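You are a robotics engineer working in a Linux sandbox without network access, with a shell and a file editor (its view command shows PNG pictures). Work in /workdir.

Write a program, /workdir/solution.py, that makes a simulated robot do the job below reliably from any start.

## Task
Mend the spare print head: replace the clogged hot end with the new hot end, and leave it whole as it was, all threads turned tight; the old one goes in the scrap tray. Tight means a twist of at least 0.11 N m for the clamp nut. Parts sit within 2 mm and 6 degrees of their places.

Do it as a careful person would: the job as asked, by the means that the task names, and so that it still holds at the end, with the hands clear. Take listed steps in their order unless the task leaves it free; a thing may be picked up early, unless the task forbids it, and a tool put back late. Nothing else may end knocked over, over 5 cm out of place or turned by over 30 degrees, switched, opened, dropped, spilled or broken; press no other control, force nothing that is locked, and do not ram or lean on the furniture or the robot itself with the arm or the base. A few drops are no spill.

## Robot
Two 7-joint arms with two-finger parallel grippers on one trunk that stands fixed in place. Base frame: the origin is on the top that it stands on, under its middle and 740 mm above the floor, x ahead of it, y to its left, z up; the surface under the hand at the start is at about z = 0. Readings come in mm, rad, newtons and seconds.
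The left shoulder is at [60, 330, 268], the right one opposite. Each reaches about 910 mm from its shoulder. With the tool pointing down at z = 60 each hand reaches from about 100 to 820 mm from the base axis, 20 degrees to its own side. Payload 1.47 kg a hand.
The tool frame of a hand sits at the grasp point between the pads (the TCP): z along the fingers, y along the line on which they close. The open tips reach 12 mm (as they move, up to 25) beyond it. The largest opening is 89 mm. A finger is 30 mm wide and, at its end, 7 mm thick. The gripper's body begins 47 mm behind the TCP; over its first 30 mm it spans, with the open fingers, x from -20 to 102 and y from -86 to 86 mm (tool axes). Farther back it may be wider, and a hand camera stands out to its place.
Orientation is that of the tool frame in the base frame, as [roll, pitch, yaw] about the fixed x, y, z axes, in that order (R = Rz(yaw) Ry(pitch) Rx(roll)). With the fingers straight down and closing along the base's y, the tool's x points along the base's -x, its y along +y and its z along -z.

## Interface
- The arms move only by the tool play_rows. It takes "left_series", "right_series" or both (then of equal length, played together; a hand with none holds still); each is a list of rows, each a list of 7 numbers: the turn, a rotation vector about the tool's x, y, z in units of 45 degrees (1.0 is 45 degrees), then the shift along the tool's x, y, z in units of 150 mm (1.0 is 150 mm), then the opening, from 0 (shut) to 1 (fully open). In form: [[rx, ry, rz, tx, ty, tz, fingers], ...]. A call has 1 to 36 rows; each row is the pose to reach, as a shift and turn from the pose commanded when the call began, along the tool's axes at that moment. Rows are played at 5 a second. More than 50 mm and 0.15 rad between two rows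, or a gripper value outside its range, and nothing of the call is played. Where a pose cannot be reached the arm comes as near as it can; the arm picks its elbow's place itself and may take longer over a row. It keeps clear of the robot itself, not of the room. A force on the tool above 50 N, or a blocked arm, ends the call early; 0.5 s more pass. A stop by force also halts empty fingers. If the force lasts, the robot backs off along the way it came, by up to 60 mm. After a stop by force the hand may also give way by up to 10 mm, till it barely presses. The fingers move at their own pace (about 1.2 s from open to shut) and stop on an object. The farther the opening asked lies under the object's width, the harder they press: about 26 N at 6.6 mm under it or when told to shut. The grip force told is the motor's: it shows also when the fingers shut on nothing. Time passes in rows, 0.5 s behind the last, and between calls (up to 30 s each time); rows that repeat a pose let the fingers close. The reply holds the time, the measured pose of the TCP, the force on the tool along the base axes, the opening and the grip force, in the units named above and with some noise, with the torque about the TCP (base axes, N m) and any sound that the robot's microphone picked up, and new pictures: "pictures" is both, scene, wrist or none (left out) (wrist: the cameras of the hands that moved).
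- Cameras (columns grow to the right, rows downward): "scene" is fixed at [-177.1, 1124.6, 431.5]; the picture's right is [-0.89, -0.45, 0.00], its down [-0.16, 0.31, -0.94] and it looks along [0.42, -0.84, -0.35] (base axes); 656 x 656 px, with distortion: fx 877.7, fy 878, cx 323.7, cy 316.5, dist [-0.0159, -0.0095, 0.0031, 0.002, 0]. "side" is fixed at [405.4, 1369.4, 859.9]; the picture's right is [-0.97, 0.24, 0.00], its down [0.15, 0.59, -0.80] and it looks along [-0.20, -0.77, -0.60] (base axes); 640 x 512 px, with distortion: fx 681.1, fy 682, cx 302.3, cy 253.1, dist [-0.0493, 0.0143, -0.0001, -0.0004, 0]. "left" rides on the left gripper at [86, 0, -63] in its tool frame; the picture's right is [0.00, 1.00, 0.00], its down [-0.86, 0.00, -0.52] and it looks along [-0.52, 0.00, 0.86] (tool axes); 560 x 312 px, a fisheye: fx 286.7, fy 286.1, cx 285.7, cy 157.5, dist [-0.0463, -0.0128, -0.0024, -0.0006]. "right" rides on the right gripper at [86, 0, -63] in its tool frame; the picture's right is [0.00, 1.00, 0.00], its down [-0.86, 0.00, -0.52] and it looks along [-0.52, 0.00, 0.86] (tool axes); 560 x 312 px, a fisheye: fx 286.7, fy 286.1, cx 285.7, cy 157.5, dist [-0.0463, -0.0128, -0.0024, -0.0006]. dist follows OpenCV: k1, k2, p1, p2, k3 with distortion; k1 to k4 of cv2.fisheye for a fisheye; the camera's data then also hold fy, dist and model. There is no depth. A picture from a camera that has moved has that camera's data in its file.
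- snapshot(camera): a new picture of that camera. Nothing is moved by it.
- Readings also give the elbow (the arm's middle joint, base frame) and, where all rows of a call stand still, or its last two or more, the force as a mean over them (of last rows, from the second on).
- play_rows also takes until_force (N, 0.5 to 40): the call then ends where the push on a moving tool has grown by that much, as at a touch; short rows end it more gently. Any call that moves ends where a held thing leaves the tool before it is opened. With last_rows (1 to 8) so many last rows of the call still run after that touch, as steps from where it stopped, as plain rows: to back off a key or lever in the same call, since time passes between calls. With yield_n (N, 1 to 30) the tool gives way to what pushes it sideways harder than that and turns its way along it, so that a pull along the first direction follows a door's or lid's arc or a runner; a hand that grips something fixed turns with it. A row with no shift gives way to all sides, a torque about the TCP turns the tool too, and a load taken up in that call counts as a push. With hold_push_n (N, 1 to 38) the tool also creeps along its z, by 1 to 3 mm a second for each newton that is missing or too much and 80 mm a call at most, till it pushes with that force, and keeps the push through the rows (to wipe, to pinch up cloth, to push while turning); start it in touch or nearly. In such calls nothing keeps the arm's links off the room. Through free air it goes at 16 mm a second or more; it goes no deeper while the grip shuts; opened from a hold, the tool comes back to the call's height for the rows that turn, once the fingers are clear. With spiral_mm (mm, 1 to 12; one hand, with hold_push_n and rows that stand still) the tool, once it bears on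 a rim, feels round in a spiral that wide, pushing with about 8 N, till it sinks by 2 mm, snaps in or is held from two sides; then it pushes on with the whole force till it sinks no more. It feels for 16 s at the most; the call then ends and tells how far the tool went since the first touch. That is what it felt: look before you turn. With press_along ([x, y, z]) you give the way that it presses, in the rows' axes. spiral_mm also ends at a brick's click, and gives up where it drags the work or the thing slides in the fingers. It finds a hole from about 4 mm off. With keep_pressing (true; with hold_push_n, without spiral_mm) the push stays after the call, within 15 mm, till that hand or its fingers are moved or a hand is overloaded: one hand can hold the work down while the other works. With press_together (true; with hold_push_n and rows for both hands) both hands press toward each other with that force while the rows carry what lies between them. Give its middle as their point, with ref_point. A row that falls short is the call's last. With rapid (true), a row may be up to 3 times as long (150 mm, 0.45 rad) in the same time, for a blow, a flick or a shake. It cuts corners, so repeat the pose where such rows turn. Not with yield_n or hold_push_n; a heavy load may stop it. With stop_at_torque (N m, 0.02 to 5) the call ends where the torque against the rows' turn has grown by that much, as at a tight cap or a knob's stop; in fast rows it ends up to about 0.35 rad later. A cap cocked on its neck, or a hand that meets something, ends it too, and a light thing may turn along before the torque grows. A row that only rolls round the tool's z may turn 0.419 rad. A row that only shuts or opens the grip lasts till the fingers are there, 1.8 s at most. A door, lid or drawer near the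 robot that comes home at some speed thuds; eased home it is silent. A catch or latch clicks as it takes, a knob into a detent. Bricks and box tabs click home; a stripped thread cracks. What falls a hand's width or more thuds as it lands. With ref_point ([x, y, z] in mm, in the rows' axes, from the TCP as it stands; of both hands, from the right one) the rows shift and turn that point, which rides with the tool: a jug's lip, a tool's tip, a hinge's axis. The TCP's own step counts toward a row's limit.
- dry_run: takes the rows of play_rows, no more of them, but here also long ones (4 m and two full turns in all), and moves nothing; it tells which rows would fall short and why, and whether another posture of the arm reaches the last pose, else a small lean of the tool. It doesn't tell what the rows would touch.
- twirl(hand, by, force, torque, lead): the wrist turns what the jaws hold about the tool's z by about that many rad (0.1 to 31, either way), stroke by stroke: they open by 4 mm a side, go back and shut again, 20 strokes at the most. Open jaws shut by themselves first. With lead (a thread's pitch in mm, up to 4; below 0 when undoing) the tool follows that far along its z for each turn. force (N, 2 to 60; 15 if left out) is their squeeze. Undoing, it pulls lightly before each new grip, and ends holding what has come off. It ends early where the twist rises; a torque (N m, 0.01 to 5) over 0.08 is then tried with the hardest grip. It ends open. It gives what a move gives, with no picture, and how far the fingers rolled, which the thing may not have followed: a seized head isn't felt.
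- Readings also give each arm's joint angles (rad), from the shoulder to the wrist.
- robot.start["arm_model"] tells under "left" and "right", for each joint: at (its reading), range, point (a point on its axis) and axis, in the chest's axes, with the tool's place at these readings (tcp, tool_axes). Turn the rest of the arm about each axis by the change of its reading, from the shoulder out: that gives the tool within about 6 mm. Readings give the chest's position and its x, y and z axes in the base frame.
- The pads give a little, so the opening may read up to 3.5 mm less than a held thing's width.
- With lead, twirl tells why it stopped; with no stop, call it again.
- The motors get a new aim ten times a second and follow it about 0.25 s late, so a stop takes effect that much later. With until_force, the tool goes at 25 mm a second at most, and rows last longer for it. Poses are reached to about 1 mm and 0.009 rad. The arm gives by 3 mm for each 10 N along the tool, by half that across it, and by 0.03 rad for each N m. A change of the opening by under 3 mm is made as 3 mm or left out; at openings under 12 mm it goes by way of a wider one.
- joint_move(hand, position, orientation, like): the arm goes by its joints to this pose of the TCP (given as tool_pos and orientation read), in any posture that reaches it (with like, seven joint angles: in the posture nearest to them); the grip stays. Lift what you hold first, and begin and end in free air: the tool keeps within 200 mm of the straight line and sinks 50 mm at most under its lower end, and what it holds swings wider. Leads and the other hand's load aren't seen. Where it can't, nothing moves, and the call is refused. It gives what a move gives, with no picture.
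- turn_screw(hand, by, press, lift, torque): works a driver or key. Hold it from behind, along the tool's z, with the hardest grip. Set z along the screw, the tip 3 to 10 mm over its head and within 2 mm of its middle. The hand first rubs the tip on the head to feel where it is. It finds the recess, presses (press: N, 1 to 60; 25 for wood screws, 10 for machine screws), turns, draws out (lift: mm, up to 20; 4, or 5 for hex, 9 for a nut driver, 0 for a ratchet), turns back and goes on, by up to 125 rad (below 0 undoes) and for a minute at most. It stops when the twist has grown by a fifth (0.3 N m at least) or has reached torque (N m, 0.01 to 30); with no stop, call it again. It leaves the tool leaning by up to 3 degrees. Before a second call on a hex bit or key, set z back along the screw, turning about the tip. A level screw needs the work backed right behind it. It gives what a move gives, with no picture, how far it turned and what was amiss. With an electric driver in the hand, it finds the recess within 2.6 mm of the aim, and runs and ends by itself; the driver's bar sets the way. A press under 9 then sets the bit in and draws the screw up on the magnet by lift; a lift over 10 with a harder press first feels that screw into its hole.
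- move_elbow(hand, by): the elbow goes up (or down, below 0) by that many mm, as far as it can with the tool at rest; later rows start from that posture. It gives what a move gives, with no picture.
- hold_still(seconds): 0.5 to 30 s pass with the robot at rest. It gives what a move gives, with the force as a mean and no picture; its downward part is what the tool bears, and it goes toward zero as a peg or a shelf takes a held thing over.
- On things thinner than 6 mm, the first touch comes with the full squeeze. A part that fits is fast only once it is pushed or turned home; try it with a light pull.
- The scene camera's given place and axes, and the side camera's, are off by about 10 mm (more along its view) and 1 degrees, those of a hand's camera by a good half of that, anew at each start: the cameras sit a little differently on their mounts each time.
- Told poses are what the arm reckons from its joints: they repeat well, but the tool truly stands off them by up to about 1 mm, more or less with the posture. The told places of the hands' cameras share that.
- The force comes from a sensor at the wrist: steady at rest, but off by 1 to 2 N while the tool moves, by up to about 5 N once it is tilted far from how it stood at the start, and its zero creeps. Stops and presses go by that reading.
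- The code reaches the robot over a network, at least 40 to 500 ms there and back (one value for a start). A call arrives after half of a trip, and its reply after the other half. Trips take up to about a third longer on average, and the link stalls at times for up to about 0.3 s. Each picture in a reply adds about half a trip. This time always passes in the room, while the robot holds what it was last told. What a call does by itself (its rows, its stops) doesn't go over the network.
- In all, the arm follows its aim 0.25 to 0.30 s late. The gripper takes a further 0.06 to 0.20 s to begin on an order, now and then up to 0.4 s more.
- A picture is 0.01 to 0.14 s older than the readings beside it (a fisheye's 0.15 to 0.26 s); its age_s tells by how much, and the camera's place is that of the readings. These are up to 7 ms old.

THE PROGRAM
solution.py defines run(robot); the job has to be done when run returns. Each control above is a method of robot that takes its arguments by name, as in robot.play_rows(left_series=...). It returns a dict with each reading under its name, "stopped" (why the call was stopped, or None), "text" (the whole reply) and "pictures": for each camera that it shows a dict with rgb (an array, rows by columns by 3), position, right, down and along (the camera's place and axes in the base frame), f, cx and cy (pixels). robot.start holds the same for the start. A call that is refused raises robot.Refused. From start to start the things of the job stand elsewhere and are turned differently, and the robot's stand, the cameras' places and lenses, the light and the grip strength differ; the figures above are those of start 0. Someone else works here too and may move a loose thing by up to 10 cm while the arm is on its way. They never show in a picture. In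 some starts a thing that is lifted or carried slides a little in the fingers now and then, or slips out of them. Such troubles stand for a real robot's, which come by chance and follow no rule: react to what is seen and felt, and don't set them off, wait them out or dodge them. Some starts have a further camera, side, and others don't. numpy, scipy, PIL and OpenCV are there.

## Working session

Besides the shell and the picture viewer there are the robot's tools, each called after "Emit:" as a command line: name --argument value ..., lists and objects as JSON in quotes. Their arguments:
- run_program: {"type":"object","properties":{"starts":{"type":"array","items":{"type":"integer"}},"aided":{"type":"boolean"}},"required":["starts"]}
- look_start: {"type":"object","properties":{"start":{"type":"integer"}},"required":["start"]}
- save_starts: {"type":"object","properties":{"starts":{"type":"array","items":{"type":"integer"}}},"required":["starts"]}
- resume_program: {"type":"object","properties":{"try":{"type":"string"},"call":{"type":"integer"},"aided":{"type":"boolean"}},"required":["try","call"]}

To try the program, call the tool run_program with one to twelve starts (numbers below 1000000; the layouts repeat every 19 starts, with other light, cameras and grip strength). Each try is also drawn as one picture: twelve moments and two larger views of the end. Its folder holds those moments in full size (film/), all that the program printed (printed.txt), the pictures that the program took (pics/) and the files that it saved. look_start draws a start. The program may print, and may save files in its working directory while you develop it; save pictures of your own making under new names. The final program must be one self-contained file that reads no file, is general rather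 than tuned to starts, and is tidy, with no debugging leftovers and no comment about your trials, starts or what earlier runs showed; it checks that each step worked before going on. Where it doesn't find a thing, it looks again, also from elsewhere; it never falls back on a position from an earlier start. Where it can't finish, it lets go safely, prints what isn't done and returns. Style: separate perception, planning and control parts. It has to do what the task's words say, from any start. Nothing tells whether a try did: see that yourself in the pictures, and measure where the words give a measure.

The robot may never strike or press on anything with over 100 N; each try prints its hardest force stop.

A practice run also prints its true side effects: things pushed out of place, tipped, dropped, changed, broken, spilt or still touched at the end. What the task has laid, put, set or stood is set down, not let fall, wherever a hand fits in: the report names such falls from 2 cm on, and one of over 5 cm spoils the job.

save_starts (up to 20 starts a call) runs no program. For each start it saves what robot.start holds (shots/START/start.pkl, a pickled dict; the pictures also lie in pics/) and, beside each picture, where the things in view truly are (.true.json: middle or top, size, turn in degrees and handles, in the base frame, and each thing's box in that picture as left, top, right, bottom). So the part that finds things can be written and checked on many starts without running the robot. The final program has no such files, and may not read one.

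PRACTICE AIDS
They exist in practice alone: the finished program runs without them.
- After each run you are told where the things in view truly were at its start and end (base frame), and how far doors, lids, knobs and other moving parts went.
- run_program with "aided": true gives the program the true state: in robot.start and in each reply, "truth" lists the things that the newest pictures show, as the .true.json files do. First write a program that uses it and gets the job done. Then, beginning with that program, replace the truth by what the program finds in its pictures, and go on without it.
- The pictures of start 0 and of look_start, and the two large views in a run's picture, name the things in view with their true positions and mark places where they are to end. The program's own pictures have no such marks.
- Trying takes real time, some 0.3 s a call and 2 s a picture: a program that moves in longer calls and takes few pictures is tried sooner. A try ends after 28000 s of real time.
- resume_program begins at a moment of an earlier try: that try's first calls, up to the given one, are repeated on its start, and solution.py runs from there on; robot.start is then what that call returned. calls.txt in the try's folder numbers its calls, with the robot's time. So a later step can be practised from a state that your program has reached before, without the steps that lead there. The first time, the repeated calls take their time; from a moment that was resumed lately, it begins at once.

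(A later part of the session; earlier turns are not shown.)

```bash
cd /workdir && cat src/b0_cam.py src/b1_model.py src/b2_fit.py src/b3_map.py src/b4_find.py
```

```text
# =============================================================================
# PERCEPTION
# =============================================================================

class Camera:
    """A hand camera: its fisheye lens and its mount on the tool, which is calibrated on the print head."""
    MOUNT_ERROR = np.array([8, 8, 8, 0.012, 0.012, 0.012])

    def __init__(self, data, tool):
        self.focal = np.array([data['f'], data['fy']])
        self.centre = np.array([data['cx'], data['cy']])
        self.distortion = np.r_[1, data['dist']][::-1]
        axes = Rotation.from_matrix(np.array([data['right'], data['down'], data['along']]).T).as_matrix()
        self.mount = inv(tool) @ pose(data['position'], axes)
        self.calibrated = False
        rows, columns = np.indices(np.shape(data['rgb'])[:2])
        self.field = self.rays(np.dstack([columns, rows])).astype(np.float32)

    def pixels(self, points):
        """Where points of the camera's frame appear."""
        radius = np.maximum(np.hypot(points[..., 0], points[..., 1]), 1e-9)
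        angle = np.minimum(np.arctan2(radius, points[..., 2]), 1.5)
        scale = angle * np.polyval(self.distortion, angle ** 2) / radius
        return self.centre + self.focal * points[..., :2] * scale[..., None]

    def rays(self, pixels):
        plane = (pixels - self.centre) / self.focal
        radius = np.maximum(norm(plane, axis=-1, keepdims=True), 1e-9)
        angle = radius
        for _ in range(10):
            angle = np.minimum(radius / np.polyval(self.distortion, angle ** 2), 1.5)
        return np.concatenate([plane / radius * np.sin(angle), np.cos(angle)], -1)


class Picture:
    """A hand camera's picture, with the tool's pose and the opening when it was taken."""

    def __init__(self, camera, rgb, tool, opening):
        self.camera, self.tool, self.opening = camera, tool, opening
        self.rgb = np.asarray(rgb, np.float32)

    @property
    def eye(self):
        return self.tool @ self.camera.mount

    def pixels(self, points):
        return self.camera.pixels(apply(inv(self.eye), points))

    def on_level(self, pixels, height):
        """Where the rays of these pixels meet a level plane."""
        rays = self.camera.rays(np.asarray(pixels, float)) @ self.eye[:3, :3].T
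        return self.eye[:3, 3] + rays * (height - self.eye[2, 3]) / np.minimum(rays[..., 2:], -0.05)

    def sample(self, layer, points):
        """A layer's values where an array of points (rows, columns, 3) appears; 0 outside the picture."""
        return cv2.remap(layer.astype(np.float32), self.pixels(points).astype(np.float32), None, cv2.INTER_LINEAR)

    def open_view(self):
        """The pixels that show the room: not the dark corners, nor the fingers."""
        mask = (self.camera.field[..., 2] > 0.55).astype(np.uint8)
        for solid in fingers(round(self.opening), 4).solids:
            corners = self.camera.pixels(apply(inv(self.camera.mount), solid.corners))
            cv2.fillConvexPoly(mask, cv2.convexHull(corners.round().astype(np.int32)), 0)
        return mask > 0

    def bench(self):
        """The pixels of bare bench top: smooth regions with the colour of the bluest large one."""
        level = np.log(cv2.GaussianBlur(self.rgb, (0, 0), 1.3) + 8)
        slope = np.hypot(cv2.Sobel(level, cv2.CV_32F, 1, 0), cv2.Sobel(level, cv2.CV_32F, 0, 1)).max(2) / 8
        smooth = self.open_view & (slope < max(0.028, 3.2 * np.percentile(slope[self.open_view], 25)))
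        labels, _ = ndimage.label(ndimage.binary_opening(smooth, iterations=2))
        area = np.bincount(labels.ravel())
        red, green, blue = (np.bincount(labels.ravel(), level[..., c].ravel()) / area for c in range(3))
        area[0] = 0
        blueness, greenness, light = blue - red, 2 * green - red - blue, (red + green + blue) / 3
        large = np.flatnonzero((area > 3000) & (light > np.log(25)) & (light < np.log(190)) & (abs(blueness - 0.3) < 0.3))
        if not len(large):
            return np.zeros(labels.shape, bool)
        best = large[blueness[large].argmax()]
        alike = ((area > 120) & (abs(blueness - blueness[best]) < 0.135) & (abs(greenness - greenness[best]) < 0.08)
                 & (abs(light - light[best]) < 0.9) & (light < np.log(205)))
        return alike[labels]

    def paints(self):
        """How much each pixel looks like each paint, from -1 to 1, judged against the bench nearby."""
        level = np.log(cv2.GaussianBlur(self.rgb, (0, 0), 0.8) + 8)
        weight = self.bench.astype(np.float32)[..., None]
        usual = np.median(level[self.bench], axis=0) if self.bench.any() else np.log([72, 88, 98])
        nearby = cv2.GaussianBlur(np.dstack([level * weight, weight])[::4, ::4], (0, 0), 5)
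        nearby = (nearby[..., :3] + 0.01 * usual) / (nearby[..., 3:] + 0.01)
        red, green, blue = np.moveaxis(level - cv2.resize(nearby, level.shape[1::-1]), -1, 0)
        warm, light = red - blue, (red + green + blue) / 3
        paints = {
            'blue': (-warm - 0.4) / 0.2,
            'red': (red - green - 0.55 - 1.5 * np.maximum(green - blue - 0.2, 0)) / 0.2,
            'black': np.minimum((-light - 0.45) / 0.25, (0.6 - abs(warm - 0.2)) / 0.2),
            'metal': np.minimum.reduce([(warm - 0.11) / 0.07, (0.9 - warm) / 0.2, (light + 0.5) / 0.2,
                                        (red - green + 0.05) / 0.05]),
        }
        return {name: (np.clip(layer, -1, 1) * self.open_view).astype(np.float32) for name, layer in paints.items()}


class Solid:
    """A convex piece of a thing, in one paint."""

    def __init__(self, corners, paint):
        self.corners, self.paint = np.array(corners, float), paint
        hull = ConvexHull(self.corners)
        self.planes = np.unique(hull.equations.round(5), axis=0)
        self.edges = []         # point, direction and the normals of the two faces that meet there
        for face, neighbours in enumerate(hull.neighbors):
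            for k, other in enumerate(neighbours):
                normals = hull.equations[[face, other], :3]
                if other > face and normals[0] @ normals[1] < 0.9999:
                    a, b = self.corners[np.delete(hull.simplices[face], k)]
                    count = int(np.clip(round(norm(b - a) / 1.6), 1, 50))
                    self.edges += [(a + (b - a) * (i + 0.5) / count, (b - a) / norm(b - a), *normals)
                                   for i in range(count)]

    def depth(self, points):
        return -(points @ self.planes[:, :3].T + self.planes[:, 3]).max(-1)


def block(x, y, z, paint, radius=0):
    """A box between these bounds; its upright edges may be rounded."""
    arc = np.linspace(0, np.pi / 2, 4 if radius else 1)
    return Solid([(x[i] + (2 * i - 1) * radius * (np.cos(a) - 1), y[j] + (2 * j - 1) * radius * (np.sin(a) - 1), h)
                  for i in (0, 1) for j in (0, 1) for a in arc for h in z], paint)


def lathe(axis, profile, paint, centre=(0, 0), sides=24):
    """A turned piece about the x (0) or z (2) axis; the profile lists (place, diameter)."""
    angles = (np.arange(sides) + 0.5) * 2 * np.pi / sides
    rings = [(centre[0] + d / 2 * np.cos(a), centre[1] + d / 2 * np.sin(a), at) for at, d in profile for a in angles]
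    return Solid(np.roll(rings, 1 if axis == 0 else 0, axis=1), paint)


class Model:
    """A thing's shape as convex pieces, with points along its edges."""

    def __init__(self, solids):
        self.solids = solids
        self.corners = np.vstack([solid.corners for solid in solids])
        edges, paints = [], []
        for solid in solids:
            own = np.array(solid.edges)
            for other in solids:
                if other is not solid:
                    own = own[other.depth(own[:, 0]) < (-0.05 if other.paint == solid.paint else 0.05)]
            edges.append(own)
            paints += [solid.paint] * len(own)
        self.edges, self.edge_paints = np.vstack(edges), np.array(paints)

    def hides(self, eye, points):
        """Which points lie behind the thing, seen from eye."""
        rays = points - eye
        millimetre = 1 / norm(rays, axis=-1)
        hidden = np.zeros(len(points), bool)
        for solid in self.solids:
            slope = rays @ solid.planes[:, :3].T + 1e-9
            cut = -(solid.planes[:, :3] @ eye + solid.planes[:, 3]) / slope
            enter, leave = np.where(slope < 0, cut, 0).max(1), np.where(slope > 0, cut, np.inf).min(1)
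            hidden |= enter + 0.25 * millimetre < np.minimum(leave, 1 - 0.5 * millimetre)
        return hidden

    def draw(self, picture, at):
        """The thing as a picture would show it: the corner of a window, and each paint's pixels in it."""
        outlines = [picture.pixels(apply(at, solid.corners)) for solid in self.solids]
        corner = np.vstack(outlines).min(0).astype(int) - 6
        canvas = np.zeros((np.vstack(outlines).max(0).astype(int) + 8 - corner)[::-1], np.uint8)
        paints = sorted({solid.paint for solid in self.solids})
        tops = [apply(at, solid.corners)[:, 2].max() for solid in self.solids]
        for i in np.argsort(tops):
            outline = cv2.convexHull(((outlines[i] - corner) * 16).astype(np.int32))
            cv2.fillConvexPoly(canvas, outline, 1 + paints.index(self.solids[i].paint), shift=4)
        return corner, {paint: canvas == 1 + k for k, paint in enumerate(paints)}

    def visible_edges(self, eye):
        """Indices of the edge points on outlines and sharp creases that eye can see."""
        facing = np.einsum('nfi,ni->nf', self.edges[:, 2:], eye - self.edges[:, 0]) > 0
        sharp = (self.edges[:, 2] * self.edges[:, 3]).sum(-1) < 0.5
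        drawn = np.flatnonzero((facing[:, 0] != facing[:, 1]) | (facing[:, 0] & sharp))
        return drawn[~self.hides(eye, self.edges[drawn, 0])]


@functools.cache
def fingers(opening, slack):
    """The two fingers and their knuckles in the tool frame."""
    tip, half = tip_reach(opening), opening / 2
    return Model([block((-15 - slack, 15 + slack), (side * (half - slack), side * (half + thick + slack)),
                        (-70, end + slack), 'black')
                  for side in (1, -1) for thick, end in ((7, tip), (15, tip - 10), (32, tip - 40))])


def joined(*placed):
    """One model from models at their poses."""
    return Model([Solid(apply(at, solid.corners), solid.paint) for model, at in placed for solid in model.solids])


# The head's frame lies on the bench under the fork, with x toward the two posts.
CARRIAGE = Model([block((-34.8, 32.8), (-32.9, 32.9), (28, 30.9), 'black', 4)]
                 + [lathe(2, [(30.9, 10), (55.8, 10)], 'metal', (23, y)) for y in (-14, 14)]
                 + [block((-2.8, 2.8), (6.2 * s, 12 * s), (30.9, 46), 'metal') for s in (-1, 1)])
NUT = Model([lathe(2, [(0, 10.2), (13.2, 10.2)], 'red'), lathe(2, [(13.2, 20.8), (22, 20.8)], 'red'),
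             lathe(2, [(22, 5.4), (22.1, 5.4)], 'hole')])
SHROUD = Model([block((-35, 31.1), (-22, 22), (24.9, 28), 'blue'), block((-34, 6), (-20, 20), (28, 37.4), 'black', 3),
                lathe(2, [(37.4, 14.3), (37.6, 14.3)], 'metal', (-14, 0))]
               + [block((-35, 8.2), (20 * s, 22 * s), (0.5, 24.9), 'blue') for s in (-1, 1)]
               + [lathe(2, [(28, 6), (28.1, 6)], 'hole', (23, y)) for y in (-14, 14)])
HOT_END = Model([lathe(0, [(a, d), (b, d)], 'metal') for a, b, d in
                 ((-12.5, 12.5, 22), (14.1, 17.6, 15.9), (17.6, 23.9, 11.9), (23.9, 27.6, 15.9))]
                + [lathe(0, [(27.6, 8), (33.5, 8)], 'blue'), block((-27, -14.3), (-9.8, 9.8), (-7.7, 7.7), 'metal')])
NUT_SEAT, SHROUD_SEAT, HOT_END_SEAT = shift(23, -14, 59), shift(z=31), shift(-20.5, 0, 44)
HEAD = joined((CARRIAGE, shift()), (HOT_END, HOT_END_SEAT), (SHROUD, SHROUD_SEAT), (NUT, NUT_SEAT))
TRAY = Model([block((-65, 65), (-50, 50), (0, 25), 'red', 8)])
# A leaflet's frame lies at the middle of its foot, with x toward its back.
LEAN = turn(np.radians(30), 1)
LEAFLET = Model([Solid(apply(LEAN, block((0, 1), (-210, 210), (0, 306), '').corners), 'metal'),
                 block((0, 190), (-210, 210), (0, 1), 'metal')])


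def blurred(information, spread):
    """What is left of the information about a pose when a further error comes on top."""
    return information @ inv(np.eye(6) + np.diag(np.square(spread)) @ information)


class Sighting:
    """A thing's pose in one picture, from fitting its edges to the picture's."""
    FLOOR = (0.15, 0.15, 0.15, 0.003, 0.003, 0.002)     # what no fit does better than

    def __init__(self, model, picture, guess, spread, reaches=(5, 3.5, 2.5, 2, 1.5), screens=()):
        self.model, self.picture = model, picture
        self.seen = expected = inv(picture.eye) @ guess         # the pose in the camera's frame
        self.screens = [(fingers(round(picture.opening), 0), picture.tool), *screens]
        prior = np.diag(np.asarray(spread, float) ** -2.0)
        self.information, self.support = np.zeros((6, 6)), 0.0
        for reach in reaches:
            points, normals, targets, weights = self.match(reach)
            if len(points) < 15:
                return
            for _ in range(4):
                gaps = ((self.project(points) - targets) * normals).sum(-1)
                moved = [((self.project(apply(twist(step), points)) - targets) * normals).sum(-1) for step in 1e-4 * np.eye(6)]
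                J = (np.array(moved) - gaps) / 1e-4
                trust = weights / (1 + (gaps / (0.3 * reach)) ** 2) ** 2
                self.information = (J * trust) @ J.T
                pull = (J * trust) @ gaps + prior @ untwist(inv(expected) @ self.seen)
                self.seen = self.seen @ twist(-np.linalg.solve(self.information + prior, pull))
        self.support = float(np.mean(weights * (abs(gaps) < 0.8)))      # the share of edges that the picture bears out
        self.information = blurred(self.information, self.FLOOR)

    @property
    def pose(self):
        return self.picture.eye @ self.seen

    def project(self, points):
        return self.picture.camera.pixels(apply(self.seen, points))

    def match(self, reach):
        """For each visible edge point: its normal in the picture, and the best edge within reach along it."""
        picture, placed = self.picture, self.pose
        shown = self.model.visible_edges(inv(self.seen)[:3, 3])
        for screen, at in self.screens:
            shown = shown[~screen.hides(apply(inv(at), picture.eye[:3, 3]), apply(inv(at) @ placed, self.model.edges[shown, 0]))]
        pixels = self.project(self.model.edges[shown, 0])
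        inside = ((pixels > 6) & (pixels < np.array(picture.rgb.shape[1::-1]) - 7)).all(-1)
        shown, pixels = shown[inside], pixels[inside]
        points, directions, first, second = np.moveaxis(self.model.edges[shown], 1, 0)
        if not len(points):
            return points, pixels, pixels, np.zeros(0)
        along = self.project(points + 0.1 * directions) - pixels
        spacing = norm(along, axis=-1) / 0.1
        along /= 0.1 * spacing[:, None]
        normals = along[:, ::-1] * (1, -1)
        normals *= np.sign(((self.project(points + 0.1 * (first + second)) - pixels) * normals).sum(-1))[:, None]

        offsets = np.arange(-reach - 1, reach + 1.1, 0.5)
        grid = (pixels[:, None] + offsets[:, None] * normals[:, None]).astype(np.float32)
        profile = np.mean([cv2.remap(picture.rgb, grid + np.float32(k * along[:, None]), None, cv2.INTER_CUBIC)
                           for k in (-1.2, 0, 1.2)], axis=0)
        change = (profile[:, :-2] - profile[:, 2:]) / (profile.mean((1, 2))[:, None, None] + 25)
        strength = norm(change, axis=-1)
        for paint, colour in (('blue', (-1.6, 0, 1)), ('red', (1, -1, -0.3))):
            own = self.model.edge_paints[shown] == paint
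            strength[own] *= np.clip(0.35 + (change[own] @ colour) / (strength[own] + 1e-6), 0.35, 1.3)
        offsets = offsets[1:-1]
        peaks = (strength[:, 1:-1] >= strength[:, :-2]) & (strength[:, 1:-1] > strength[:, 2:])
        best = 1 + (peaks * np.sqrt(strength[:, 1:-1]) * np.exp(-0.5 * (offsets[1:-1] / reach) ** 2)).argmax(1)
        a, b, c = (strength[np.arange(len(best)), best + k] for k in (-1, 0, 1))
        found = offsets[best] + 0.25 * np.clip((a - c) / np.minimum(a - 2 * b + c, -1e-6), -1, 1)
        weights = peaks.any(1) * np.clip((b - 0.06) / 0.12, 0, 1)
        return points, normals, pixels + found[:, None] * normals, weights


def fuse(sightings, guess, spread, calibrate=None):
    """The pose that fits several sightings. The mount of the camera to calibrate is fitted too."""
    prior = np.r_[spread, Camera.MOUNT_ERROR if calibrate else np.full(6, 1e-6)] ** -2.0

    def misfit(s, v):
        return untwist(inv(s.picture.eye @ twist(v[6:]) @ s.seen) @ guess @ twist(v[:6]))

    v = np.zeros(12)
    for step in range(6):
        H, pull = np.diag(prior), prior * v
        for s in sightings:
            gap = misfit(s, v)
            J = np.array([misfit(s, v + d) - gap for d in 1e-4 * np.eye(12)]) / 1e-4
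            sure = s.information if calibrate or s.picture.camera.calibrated else blurred(s.information, Camera.MOUNT_ERROR)
            trust = 1 / (1 + gap @ sure @ gap / 40) if step > 1 else 1
            H += trust * J @ sure @ J.T
            pull += trust * J @ sure @ gap
        v -= np.linalg.solve(H, pull)
    if calibrate:
        calibrate.mount = calibrate.mount @ twist(v[6:])
    return guess @ twist(v[:6])


class BenchMap:
    """What a set of pictures shows of the bench top, on a grid."""
    CELL = 4.0
    CORNER = np.array([-500.0, -950.0])

    def __init__(self, robot_spheres):
        rows, columns = np.indices((350, 475))
        self.cells = np.dstack([self.CORNER[0] + self.CELL * rows, self.CORNER[1] + self.CELL * columns, 0 * rows])
        self.bare = np.zeros(rows.shape, bool)
        self.pictures = []
        compass = np.array([(np.cos(a), np.sin(a)) for a in np.arange(8) * np.pi / 4])
        self.robot = (robot_spheres[:, None, :2] + robot_spheres[:, None, 3:] * compass).reshape(-1, 2)

    def add(self, picture):
        self.pictures.append(picture)
        near = norm(self.cells[..., :2] - picture.eye[:2, 3], axis=-1) < 1.5 * picture.eye[2, 3]
        self.bare |= near & (picture.sample(picture.bench, self.cells) > 0.9)

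    def top(self):
        """Points of the bench top, without stray patches."""
        labels, _ = ndimage.label(ndimage.binary_opening(self.bare, iterations=3))
        area = np.bincount(labels.ravel())
        area[0] = 0
        return self.cells[area[labels] * self.CELL ** 2 > 12000][:, :2]

    def outline(self):
        """Half planes (nx, ny, offset) round the bench and the robot as it stood: a room has no wall in there."""
        return ConvexHull(np.vstack([self.robot, self.top()])).equations

    def leaflets(self):
        """The poses of the standing leaflets: paper inside their foot and sides, and the bench seen past them."""
        heights = np.arange(0, 211, 30)
        clear, paper = np.zeros((2, len(heights)) + self.bare.shape, np.float32)
        for picture, (k, height) in itertools.product(self.pictures, enumerate(heights)):
            bench, metal = np.moveaxis(picture.sample(np.dstack([picture.bench, picture.paints['metal']]),
                                                      self.cells + (0, 0, height)), -1, 0)
            clear[k], paper[k] = np.maximum(clear[k], bench), paper[k] + metal
        clear, solid = (ndimage.gaussian_filter(layer, (0, 1, 1)) for layer in (clear, (1 - clear) * (paper > 0)))
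        depths, levels = heights * np.tan(np.radians(30)), np.arange(len(heights))
        foot = np.linspace(-195, 195, 14)

        def score(places):
            def at(layer, level, depth, along):
                c, s = np.cos(places[:, 2:]), np.sin(places[:, 2:])
                i = (places[:, :1] + c * depth - s * along - self.CORNER[0]) / self.CELL
                j = (places[:, 1:2] + s * depth + c * along - self.CORNER[1]) / self.CELL
                return layer[level, np.clip(i + 0.5, 0, layer.shape[1] - 1).astype(int),
                             np.clip(j + 0.5, 0, layer.shape[2] - 1).astype(int)]

            front = (at(clear, 0, -11, foot) * at(solid, 0, 7, foot)).mean(1)
            sides = [(at(clear, levels, depths + 4, 222 * s) * at(solid, levels, depths + 4, 202 * s)).mean(1) for s in (1, -1)]
            gaps = sum(at(clear, k, depth, foot).mean(1) for k, depth in ((0, 20), (0, 90), (0, 170), (3, 60), (6, 112)))
            return np.sqrt(front * (sides[0] + sides[1])) - gaps

        starts = self.cells[(solid[0] > 0.1) & (ndimage.maximum_filter(clear[0], 25) > 0.5)][::3, :2]
        places = np.vstack([np.c_[starts, np.full(len(starts), yaw)] for yaw in np.arange(120) * np.pi / 60])
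        scores, found = np.concatenate([score(part) for part in np.array_split(places, 60)]), []
        steps = np.array(list(itertools.product(np.arange(-10, 11, 2), np.arange(-10, 11, 2), np.arange(-4, 5) * 0.008)))
        while len(places) and scores.max() > 0.25:
            near = places[scores.argmax()] + steps
            weights = np.exp(40 * score(near))
            x, y, yaw = weights @ near / weights.sum()
            if score(near).max() > 0.33:
                found.append(flat(x, y, 0, yaw))
            middles = places[:, :2] + 95 * np.c_[np.cos(places[:, 2]), np.sin(places[:, 2])]
            apart = (abs(apply(inv(flat(x, y, 0, yaw)), np.c_[middles, 0 * scores])[:, :2] - (95, 0)) > (190, 330)).any(1)
            places, scores = places[apart], scores[apart]
        return found


class Kind:
    """A kind of thing: its shape, the ways it can lie, and the paints that it is known by (the first leads)."""

    def __init__(self, model, rests, paints, blot, symmetry=1):
        self.model, self.rests, self.paints, self.blot = model, rests, paints, blot
        self.period = 2 * np.pi / symmetry      # the turn after which it looks the same
        self.yaws = np.arange(0, self.period, np.pi / 12)

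    def likeness(self, picture, at, reach=0):
        """How well the paints match, up to 1, at the best place within reach (pixels) of a pose; and that pose."""
        corner, masks = self.model.draw(picture, at)
        size = np.array(masks[next(iter(self.paints))].shape[::-1])
        if size.max() > 700:
            return 0.0, at
        response = np.zeros((2 * reach + 1, 2 * reach + 1), np.float32)
        for paint, weight in self.paints.items():
            inside = masks[paint]
            around = (cv2.dilate(inside.astype(np.uint8), np.ones((9, 9))) > 0) & ~inside
            template = (inside / (inside.sum() + 1) - around / (around.sum() + 1)).astype(np.float32)
            move = np.c_[np.eye(2), reach - corner]
            window = cv2.warpAffine(picture.paints[paint], move, tuple((size + 2 * reach).tolist()))
            response += weight / 2 * cv2.matchTemplate(window, template, cv2.TM_CCORR)
        _, score, _, best = cv2.minMaxLoc(response)
        middle = apply(at, self.model.corners.mean(0))
        moved = picture.on_level(picture.pixels(middle) + best - reach, middle[2])
        return score, pose(moved - middle) @ at

    def candidates(self, picture, allowed, ways):
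        """Scores and poses of what may be this thing, lying in one of its first ways, at points that are allowed."""
        height = apply(self.rests[0], self.model.corners)[:, 2].mean()
        rows, columns = np.indices((300, 300)) - 150
        cell = (picture.eye[2, 3] - height) / 100
        grid = np.dstack([picture.eye[0, 3] + cell * rows, picture.eye[1, 3] + cell * columns, 0 * rows + height])
        paint = picture.sample(np.maximum(picture.paints[next(iter(self.paints))], 0), grid)
        blots = ndimage.gaussian_filter(paint, self.blot / cell) - ndimage.gaussian_filter(paint, 2.5 * self.blot / cell)
        peaks = (blots > 0.12) & (blots == ndimage.maximum_filter(blots, int(4 * self.blot / cell) + 3))
        seeds = grid[peaks][np.argsort(-blots[peaks])]
        found = []
        for seed in seeds[allowed(seeds, picture)][:6]:
            reach = int(35 * picture.camera.focal[0] / norm(seed - picture.eye[:3, 3]))
            for rest in self.rests[:ways]:
                score, at = max((self.likeness(picture, flat(*seed[:2], 0, yaw) @ rest, reach) for yaw in self.yaws),
                                key=lambda match: match[0])
                found.append(self.refined(picture, at))
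        return found

    def refined(self, picture, at):
        """The best match within a few pixels and degrees of a pose."""
        about = pose(apply(at, self.model.corners.mean(0)))
        return max((self.likeness(picture, about @ turn(angle) @ inv(about) @ at, 5) for angle in np.arange(-3, 4) * 0.05),
                   key=lambda match: match[0])


def resting(model, *turns):
    """The poses of a model that lies on the bench, turned in each of these ways."""
    return [shift(z=-apply(T, model.corners)[:, 2].min()) @ T for T in turns]


HEADS = Kind(HEAD, [shift()], {'blue': 0.45, 'red': 0.35, 'black': 0.2}, 12)
TRAYS = Kind(TRAY, [shift()], {'red': 1.0}, 35, symmetry=2)
HOT_ENDS = Kind(HOT_END, resting(HOT_END, shift()), {'metal': 0.7, 'blue': 0.3}, 9)
SHROUDS = Kind(SHROUD, [shift()], {'blue': 0.7, 'black': 0.3}, 12)
NUTS = Kind(NUT, [shift()], {'red': 1.0}, 7, symmetry=360)
```

```bash
cd /workdir && cat src/c0_plan.py; cat dev/hook.py dev/show.py build.sh; ls dev runs
```

```text
# =============================================================================
# PLANNING
# =============================================================================

class Kinematics:
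    """One arm: spherical shoulder, elbow, offset wrist."""
    UPPER = np.array([52.5, 0, 293])
    FORE = np.array([-77.5, 0, 342.5])
    WRIST = np.array([-76.0, 0, 247])

    def __init__(self, start, side):
        model = start['arm_model'][side]
        self.shoulder = np.add(start['chest position'], model['point'][0])
        self.mirror = np.sign(model['axis'][0][2])
        self.sign = np.array([self.mirror, 1] * 3 + [self.mirror])
        self.low, self.high = np.array(model['range']).T

    def frames(self, q):
        """The frames of the base, the six links and the tool: (..., 8, 4, 4)."""
        q = np.asarray(q) * self.sign
        R = [np.broadcast_to(np.eye(3), q.shape[:-1] + (3, 3))]
        for i in range(7):
            R.append(R[-1] @ rot(1 if i % 2 else 2, q[..., i]))
        R[7] = R[7] @ rot(2, np.pi)
        shoulder = np.broadcast_to(self.shoulder, q.shape[:-1] + (3,))
        elbow = shoulder + R[3] @ self.UPPER
        wrist = elbow + R[4] @ self.FORE
        origins = [shoulder] * 4 + [elbow, wrist, wrist, wrist + R[6] @ self.WRIST]
        return pose(np.stack(origins, -2), np.stack(R, -3))

    def tool(self, q):
        return self.frames(q)[..., 7, :, :]

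    def solve(self, T, roll):
        """The four postures (..., 4, 7) that reach T with a wrist roll; nan where none does."""
        q7 = np.asarray(roll) * self.mirror
        R6 = T[..., :3, :3] @ rot(2, -np.pi - q7)
        reach = T[..., :3, 3] - R6 @ self.WRIST - self.shoulder
        q7 = np.broadcast_to(q7, reach.shape[:-1])
        a, b = norm(self.UPPER), norm(self.FORE)
        bend = np.arctan2(self.UPPER[0], self.UPPER[2]) - np.arctan2(self.FORE[0], self.FORE[2])
        postures = []
        with np.errstate(invalid='ignore', divide='ignore'):
            q4 = np.arccos(((reach ** 2).sum(-1) - a * a - b * b) / (2 * a * b)) + bend
            reach4 = rotate(rot(1, -q4), self.UPPER) + self.FORE
            reach6 = rotate(transposed(R6), reach)
            swing = np.arcsin(-reach6[..., 1] / reach4[..., 0])
            for q5 in (swing, np.pi - swing):
                reach5 = rotate(rot(2, -q5), reach4)
                q6 = np.arctan2(reach5[..., 0], reach5[..., 2]) - np.arctan2(reach6[..., 0], reach6[..., 2])
                R3 = R6 @ rot(1, -q6) @ rot(2, -q5) @ rot(1, -q4)
                for s in (1, -1):
                    q1 = np.arctan2(s * R3[..., 1, 2], s * R3[..., 0, 2])
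                    q2 = s * np.arccos(np.clip(R3[..., 2, 2], -1, 1))
                    q3 = np.arctan2(s * R3[..., 2, 1], -s * R3[..., 2, 0])
                    postures.append(np.stack([q1, q2, q3, q4, wrap(q5), wrap(q6), q7], -1))
        return np.stack(postures, -2) * self.sign

    def room(self, q):
        """How far postures are from the nearest joint limit."""
        return np.nan_to_num(np.minimum(q - self.low, self.high - q).min(-1), nan=-1.0)

    def postures(self, T):
        q = self.solve(T, np.linspace(-2.9, 2.9, 97)).reshape(-1, 7)
        return q[self.room(q) > 0.06]

    def follow(self, q, T):
        """For each posture the nearest one that reaches T; nan where there is none near."""
        rolls = q[:, 6:] + np.linspace(-0.3, 0.3, 13)
        found = self.solve(T, rolls).reshape(len(q), -1, 7)
        gap = np.where(self.room(found) > 0.04, norm(found - q[:, None], axis=-1), np.inf)
        best = found[np.arange(len(q)), gap.argmin(1)]
        best[gap.min(1) > 0.9] = np.nan
        return best


def beads(*knots):
    """Spheres (x, y, z, r) strung along a line of knots."""
    knots = np.array(knots, float)
    parts = [knots[:1]]
    for a, b in zip(knots, knots[1:]):
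        count = int(np.ceil(norm((b - a)[:3]) / (0.9 * min(a[3], b[3]))))
        parts.append(np.linspace(a, b, count + 1)[1:])
    return np.vstack(parts)


# The right arm's base and links as spheres in their frames; the left arm is its mirror image.
LINKS = (
    np.vstack([beads((0, 0, -250, 50), (0, 0, -110, 48), (0, 0, -30, 52)), [(0, 0, -290, 68), (-75, 0, -228, 30)]]),
    beads((0, -5, 0, 52), (0, 70, 0, 52)),
    beads((0, 70, 45, 52), (0, 70, 95, 52), (0, 0, 95, 48), (0, 0, 215, 43)),
    beads((-0, 0, 240, 42), (20, 22, 275, 42), (52.5, 22, 293, 42), (52.5, -55, 293, 42)),
    beads((0, -58, 0, 42), (-77, -65, 85, 42), (-77, 0, 85, 42), (-77, 0, 175, 42)),
    beads((0, -10, -150, 34), (0, -50, -110, 30), (0, -65, -60, 30), (0, -60, 0, 32)),
    np.vstack([beads((0, 0, 0, 42), (0, -35, 0, 42)), beads((-38, 0, 0, 41), (-76, 0, 0, 40), (-76, 0, 40, 40))]),
)
MAST = np.vstack([beads((0, 0, 15, 55), (0, 0, 55, 40)), beads((0, 0, 100, 24), (-160, 0, 700, 24)), [(-130, 0, 820, 90)]])
BRACKET = (shift(-26, 0, 86), np.array([98, 32, 12]))
OPEN = 88.7


def tip_reach(opening):
    """How far the finger tips reach beyond the TCP."""
    return np.interp(opening, (0, 20, 30, 44, 60, 75, OPEN), (24.3, 25.3, 24.9, 23.7, 21.3, 17.6, 12.4))


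def hand_spheres(opening):
    """The gripper and its camera as spheres in the tool frame."""
    tip, half = tip_reach(opening), opening / 2
    knuckle = np.interp(opening, (0, 20, 44, OPEN), (54, 62, 72, 86)), np.interp(opening, (20, 44, OPEN), (-45, -52, -72))
    side = [(x, half + 3.5, tip - 4.5, 4.5) for x in (-11, 0, 11)]
    side += [(x, half + 7.5, tip - z, 9) for x in (-7, 7) for z in (20, 35)]
    side += [(0, half + 15, tip - 56, 17), (0, knuckle[0] - 15, knuckle[1], 18), (0, 28, -72, 26), (0, 20, -112, 35)]
    middle = [(0, 0, -70, 25), (0, 0, -145, 44), (0, 0, -175, 50), (-38, 0, -103, 26),
              (93, 0, -83, 22), (72, 0, -100, 14), (52, 0, -114, 14)]
    return np.vstack([side, np.multiply(side, (1, -1, 1, 1)), middle])


class Obstacles:
    """What an arm has to stay clear of: a floor level, the walls, boxes (pose, half sizes) and spheres."""
    OVERHANG = 45       # how far the arms may go beyond the outline of the bench

    def __init__(self, floor, outline, boxes, spheres):
        self.floor, self.outline, self.boxes = floor, outline, [BRACKET, *boxes]
        self.spheres = np.vstack([MAST, spheres])

    def distance(self, points):
        beyond = (points[..., :2] @ self.outline[:, :2].T + self.outline[:, 2]).max(-1)
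        gap = np.minimum(points[..., 2] - self.floor, self.OVERHANG - beyond)
        for frame, half in self.boxes:
            outside = abs(apply(inv(frame), points)) - half
            np.minimum(gap, norm(np.maximum(outside, 0), axis=-1) + np.minimum(outside.max(-1), 0), out=gap)
        squares = (points ** 2).sum(-1)[..., None] - 2 * points @ self.spheres[:, :3].T + (self.spheres[:, :3] ** 2).sum(-1)
        return np.minimum(gap, (np.sqrt(abs(squares)) - self.spheres[:, 3]).min(-1))

    def clearance(self, tools, hand):
        """The least gap of a hand's spheres at each of these tool poses."""
        centres = hand[:, :3] @ transposed(tools[..., :3, :3]) + tools[..., None, :3, 3]
        return (self.distance(centres) - hand[:, 3]).min(-1)


def waypoints(poses):
    """These poses, with more put between them until the steps are short."""
    dense = [poses[0]]
    for a, b in zip(poses, poses[1:]):
        way = untwist(inv(a) @ b)
        count = int(max(norm(way[:3]) / 55, norm(way[3:]) / 0.27)) + 1
        dense += [a @ twist(way * k / count) for k in range(1, count + 1)]
    return np.array(dense)


class Planner:
    """Clear postures of one arm, and routes between them."""
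    MARGIN = 16.0
    EFFORT = np.array([1, 1, 0.7, 1, 0.7, 0.7, 0.4])

    def __init__(self, kinematics):
        self.kin = kinematics
        self.links = [spheres * (1, kinematics.mirror, 1, 1) for spheres in LINKS]
        self.random = np.random.default_rng(0)

    def body(self, q, hand):
        """The spheres of each of the eight bodies in the base frame."""
        frames = self.kin.frames(q)
        bodies = []
        for i, spheres in enumerate(self.links + [hand]):
            centres = spheres[:, :3] @ transposed(frames[..., i, :3, :3]) + frames[..., i, None, :3, 3]
            radii = np.broadcast_to(spheres[:, 3:], centres.shape[:-1] + (1,))
            bodies.append(np.concatenate([centres, radii], -1))
        return bodies

    def self_clearance(self, bodies):
        gap = np.inf
        for near, far in (((0, 1, 2), (5, 6, 7)), ((0, 1), (4,)), ((3, 4), (7,))):
            a = np.concatenate([bodies[i] for i in near], -2)[..., None, :]
            b = np.concatenate([bodies[i] for i in far], -2)[..., None, :, :]
            gap = np.minimum(gap, (norm(a[..., :3] - b[..., :3], axis=-1) - a[..., 3] - b[..., 3]).min((-1, -2)))
        return gap

    def arm_clearance(self, q, hand, obstacles):
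        """The least gap of the links to the obstacles, and of the arm and hand to themselves."""
        bodies = self.body(q, hand)
        links = np.concatenate(bodies[3:7], -2)
        return np.minimum((obstacles.distance(links[..., :3]) - links[..., 3]).min(-1), self.self_clearance(bodies))

    def clearance(self, q, hand, obstacles):
        return np.minimum(self.arm_clearance(q, hand, obstacles), obstacles.clearance(self.kin.tool(q), hand))

    def rate(self, q, poses, hand, obstacles):
        """The cost of working through these tool poses from each posture; inf where it can't be done."""
        cost = np.zeros(len(q))
        for T in poses:
            live = np.isfinite(cost)
            if not live.any():
                break
            after = self.kin.follow(q[live], T)
            gap = np.nan_to_num(self.arm_clearance(after, hand, obstacles), nan=-1.0)
            strain = np.maximum(0, 35 - gap) / 8 + 15 * np.maximum(0, 0.3 - self.kin.room(after))
            cost[live] = np.maximum(cost[live], np.where(gap > 10, strain, np.inf))
            q = q.copy()
            q[live] = after
        return cost

    def entries(self, poses, hand, obstacles):
        """The postures at the first pose from which all the poses can be worked through, with their costs."""
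        q = self.kin.postures(poses[0])
        cost = self.rate(q, poses, hand, obstacles)
        return q[np.isfinite(cost)], cost[np.isfinite(cost)]

    def route(self, start, goals, costs, hand, obstacles, tilt):
        """Waypoints from start to the cheapest goal in reach, and its index. The tool leans by tilt at most."""
        own = float(self.clearance(start, hand, obstacles))
        ends = self.clearance(goals, hand, obstacles)
        tilt = max(tilt, np.arccos(-self.kin.tool(start)[2, 2]) + 0.05)

        def passable(a, b):
            q = np.linspace(a, b, int(abs(b - a).max() / 0.035) + 2)
            tools = self.kin.tool(q)
            if (-tools[:, 2, 2] < np.cos(tilt)).any():
                return False
            # Close to either end the route may be as tight as that end is.
            way = np.r_[0, np.cumsum(norm(np.diff(tools[:, :3, 3], axis=0), axis=1))]
            gap = self.clearance(q, hand, obstacles)
            need = np.minimum(np.minimum(gap[0] + way / 10, gap[-1] + (way[-1] - way) / 10) - 1.5, self.MARGIN)
            return (gap >= need).all()

        costs = costs + np.where(ends > min(own, 4), 0, np.inf)
        direct = costs + norm((goals - start) * self.EFFORT, axis=1)
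        for i in np.argsort(direct)[:12]:
            if direct[i] < direct.min() + 1 and passable(start, goals[i]):
                return [goals[i]], i
        chosen = np.argsort(costs + 0.15 * norm(goals - start, axis=1))[:150]
        chosen = chosen[np.isfinite(costs[chosen])]
        for count in (4000, 16000) if len(chosen) else ():
            anchors = self.kin.tool(np.vstack([start, goals[chosen]]))[:, :3, 3]
            nodes = np.vstack([start, goals[chosen], self.roadmap(anchors, count, hand, obstacles)])
            path = self.search(nodes, costs[chosen], passable)
            if path:
                return self.shorten(nodes[path], passable)[1:], chosen[path[-1] - 1]
        raise OutOfReach('no clear way for the arm')

    def roadmap(self, anchors, count, hand, obstacles):
        """Clear postures with the tool pointing down, over the anchors and all round."""
        uniform = self.random.uniform
        places = uniform((-150, -450, 130), (550, 450, 500), (count, 3)) + self.kin.shoulder * (0, 1, 0)
        near = count // 4
        places[:near] = anchors[0] + uniform((-60, -60, 0), (60, 60, 220), (near, 3))
        places[near:2 * near] = self.random.choice(anchors[1:], near) + uniform((-60, -60, 0), (60, 60, 220), (near, 3))
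        tools = pose(places, rot(2, uniform(-np.pi, np.pi, count))) @ DOWN
        q = self.kin.solve(tools, uniform(-2.9, 2.9, count)).reshape(-1, 7)
        q = self.random.permutation(q[self.kin.room(q) > 0.08])[:count // 2]
        gaps = [self.clearance(part, hand, obstacles) for part in np.array_split(q, len(q) // 200 + 1)]
        return q[np.concatenate(gaps) > self.MARGIN]

    def search(self, nodes, goal_costs, passable):
        """The cheapest way from node 0 to one of the next nodes, checking only the edges that it takes."""
        count = len(nodes)
        lengths, neighbours = cKDTree(nodes * self.EFFORT).query(nodes * self.EFFORT, min(count, 40))
        graph = csr_matrix((lengths.ravel() ** 1.2 + 0.01, neighbours.ravel(), np.arange(count + 1) * lengths.shape[1]))
        graph = graph.maximum(graph.T).tocsr()
        checked = set()
        for _ in range(400):
            distance, before = csgraph.dijkstra(graph, indices=0, return_predecessors=True)
            total = distance[1:len(goal_costs) + 1] + goal_costs
            if not np.isfinite(total.min()):
                break
            path = [1 + total.argmin()]
            while path[0]:
                path.insert(0, before[path[0]])
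            edges = set(zip(path, path[1:]))
            if edges <= checked:
                return path
            for a, b in edges - checked:
                if passable(nodes[a], nodes[b]):
                    checked.add((a, b))
                else:
                    graph[a, b] = graph[b, a] = np.inf
        return None

    @staticmethod
    def shorten(path, passable):
        kept, i = [path[0]], 0
        while i < len(path) - 1:
            i = next(j for j in range(len(path) - 1, i, -1) if j == i + 1 or passable(path[i], path[j]))
            kept.append(path[i])
        return kept



# ---------------- development instrumentation ----------------
import pickle as _pk, time as _tm, traceback as _tb, sys as _sys
_LOG = []; _PICS = []; _S = {}
def _r(x, n=1):
    if isinstance(x, np.ndarray) and x.shape == (4, 4):
        return '(%.2f %.2f %.2f | %.1f %.1f %.1f)' % (*x[:3, 3], *np.degrees(Rotation.from_matrix(x[:3, :3]).as_euler('xyz')))
    if isinstance(x, np.ndarray) and x.shape == (6,): return str(np.round(x * [1, 1, 1, 57.3, 57.3, 57.3], 2).tolist())
    if isinstance(x, np.ndarray): return str(np.round(x, n).tolist()) if x.size < 10 else '..'
    if isinstance(x, Thing): return x.name.split()[0] + '_' + x.name.split()[-1]
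    if isinstance(x, (float, np.floating)): return '%.2f' % x
    if isinstance(x, (list, tuple)): return '[' + ','.join(_r(v) for v in x) + ']' if len(x) < 4 else '[%d]' % len(x)
    if isinstance(x, Sighting): return 'S'
    if isinstance(x, Picture): return 'pic%d' % getattr(x, 'no', -1)
    if isinstance(x, (str, bool, int, np.bool_, np.integer, type(None))): return str(x)[:160]
    return ''
def _log(s): _LOG.append('%s%s' % (' ' * _S.get('d', 0), s))
def _wrap(cls, name, after=None):
    f = getattr(cls, name)
    def g(self, *a, **k):
        i = len(_LOG); _log('%s %s' % (name, ' '.join(_r(v) for v in a))); _S['d'] = _S.get('d', 0) + 1
        try:
            out = f(self, *a, **k)
            _LOG[i] += ' -> %s %s' % (_r(out), after(self, *a) if after else '')
            return out
        except BaseException as e:
            _LOG[i] += ' !! %r' % e; raise
        finally: _S['d'] -= 1
    setattr(cls, name, g)
for _n in [n for n in vars(Job) if callable(vars(Job)[n]) and not n.startswith('_') and n not in ('steps', 'rise', 'picture', 'can_travel', 'sight_load')]:
    _wrap(Job, _n, {'travel': lambda j, *a: 'q ' + _r(j.arm.q, 2), 'calibrate': lambda j, *a: _r(j.arm.tool * 0 + j.arm.camera.mount),
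                    'survey': lambda j: _r(j.scene.leaflets)}.get(_n))
_wrap(Thing, 'spot', lambda t, *a: _r(t.at) + ' sup %.2f' % _S.get('sup', -1))
_wrap(Part, 'measure_held', lambda t, *a: _r(untwist(t.grip @ t.held)) + ' sup %.2f' % _S.get('sup', -1))
_si = Sighting.__init__
def _si2(self, *a, **k): _si(self, *a, **k); _S['sup'] = self.support
Sighting.__init__ = _si2
_pic = Arm.picture
def _pic2(self):
    p = _pic(self); p.no = len(_PICS); job = _S['job']
    _PICS.append(dict(side=self.side, tool=p.tool, width=p.opening, jpg=cv2.imencode('.png', p.rgb.astype(np.uint8))[1], truth=_S.get('truth'), mount=self.camera.mount.copy(),
                      at={t.name: t.at for t in [job.scene.head, job.scene.tray, *job.scene.parts]}, held=self.load.held if self.load else None, call=_S['n']))
    return p
Arm.picture = _pic2
class _Spy:
    def __init__(self, robot): self._r = robot; self.start = robot.start; self.Refused = robot.Refused; _S['n'] = 0
    def __getattr__(self, name):
        def g(**k):
            _S['n'] += 1
            try: r = getattr(self._r, name)(**k)
            except self._r.Refused as e: _log('#%d %s REFUSED %s' % (_S['n'], name, e)); raise
            if 'truth' in r: _S['truth'] = r['truth']
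            if name in ('play_rows', 'joint_move'):
                s = k.get('hand') or ('left' if 'left_series' in k else 'right')
                known = ('time', 'left_', 'right_', 'chest')
                extra = [l for l in r['text'].split('\n') if not l.startswith(known)]
                if name == 'play_rows' or r['stopped'] or extra:
                    _log('#%d t%.0f %s %s%s yaw %.0f w %.1f F %s Mz %.2f q %s %s' % (_S['n'], r['time'], name[0] + str(len(k.get(s + '_series', ''))), {a[:5]: b for a, b in k.items() if a in ('until_force', 'stop_at_torque')} or '',
                         r[s + '_tool_pos'], np.degrees(r[s + '_orientation'][2]), r[s + '_grip_width'], r[s + '_wrist_force'], r[s + '_moment'][2], _r(np.array(r[s + '_joint angles']), 1), ' '.join(extra)[:300]))
            return r
        return g
_ji = Job.__init__
def _ji2(self, robot): _ji(self, robot); _S['job'] = self
Job.__init__ = _ji2
_run = run
def run(robot):
    t = _tm.time(); c = _tm.process_time()
    try: _run(_Spy(robot))
    except BaseException: _LOG.append(_tb.format_exc()); print(_LOG[-1][-600:])
    finally:
        open('log.txt', 'w').write('\n'.join(_LOG) + '\n')
        _pk.dump(dict(start=dict(robot.start), pics=_PICS, leaflets=_S['job'].scene.leaflets), open('pics.pkl', 'wb'))
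        print('calls %d pics %d real %.0f cpu %.0f' % (_S['n'], len(_PICS), _tm.time() - t, _tm.process_time() - c))
exec(open('/workdir/dev/lib.py').read())
def load_run(d):
    D=pickle.load(open(f'/workdir/runs/{d}/pics.pkl' if '_' in d else glob.glob(f'/workdir/runs/{d}*/pics.pkl')[0],'rb')); st=D['start']; P=[]
    for l in D['pics']:
        cam=Camera(st['pictures'][l['side']],tool_of(st,l['side'])) if not P or P[-1].l['side']!=l['side'] else __import__('copy').copy(P[-1].camera)
        cam.calibrated=not np.allclose(l['mount'],Camera(st['pictures'][l['side']],tool_of(st,l['side'])).mount) if not P or P[-1].l['side']!=l['side'] or not np.allclose(l['mount'],cam.mount) else cam.calibrated
        cam.mount=l['mount']; p=Picture(cam,cv2.imdecode(l['jpg'],1),l['tool'],l['width']); p.l=l; P.append(p)
    return P,D
if __name__=='__main__' and sys.argv[0].endswith('show.py'):
    P,D=load_run(sys.argv[1]); ims=[]
    for k in sys.argv[2:]:
        im=bgr(P[int(k)]).copy(); cv2.putText(im,k,(5,20),0,.6,(0,255,255),2); ims.append(im)
    sheet(ims,min(3,len(ims)))
#!/bin/sh
# ./build.sh [final]
cd /workdir; cat src/*.py > solution.py
[ "$1" = final ] || cat dev/hook.py $1 >> solution.py
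python3 -c "exec(open('/workdir/solution.py').read())"
dev:
base.py
cam.py
dims.pkl
dims.py
e1.py
e2.py
e3.py
e4.py
e5.py
e6.py
e7.py
e8.py
e9.py
feas.py
hook.py
kin.py
lib.py
mount9.pkl
ov.py
rect.py
s1.py
show.py
t1.py
t10.py
t11.py
t12.py
t13.py
t14.py
t15.py
t16.py
t2.py
t3.py
t4.py
t5.py
t6.py
t7.py
t8.py
t9.py

runs:
002_start9
003_start7
004_start15
005_start9
006_start9
007_start9
008_start9
009_start9
010_start9
011_start9
013_start25
013_start30
014_start25
014_start26
014_start30
014_start31
015_start9
016_start9
```

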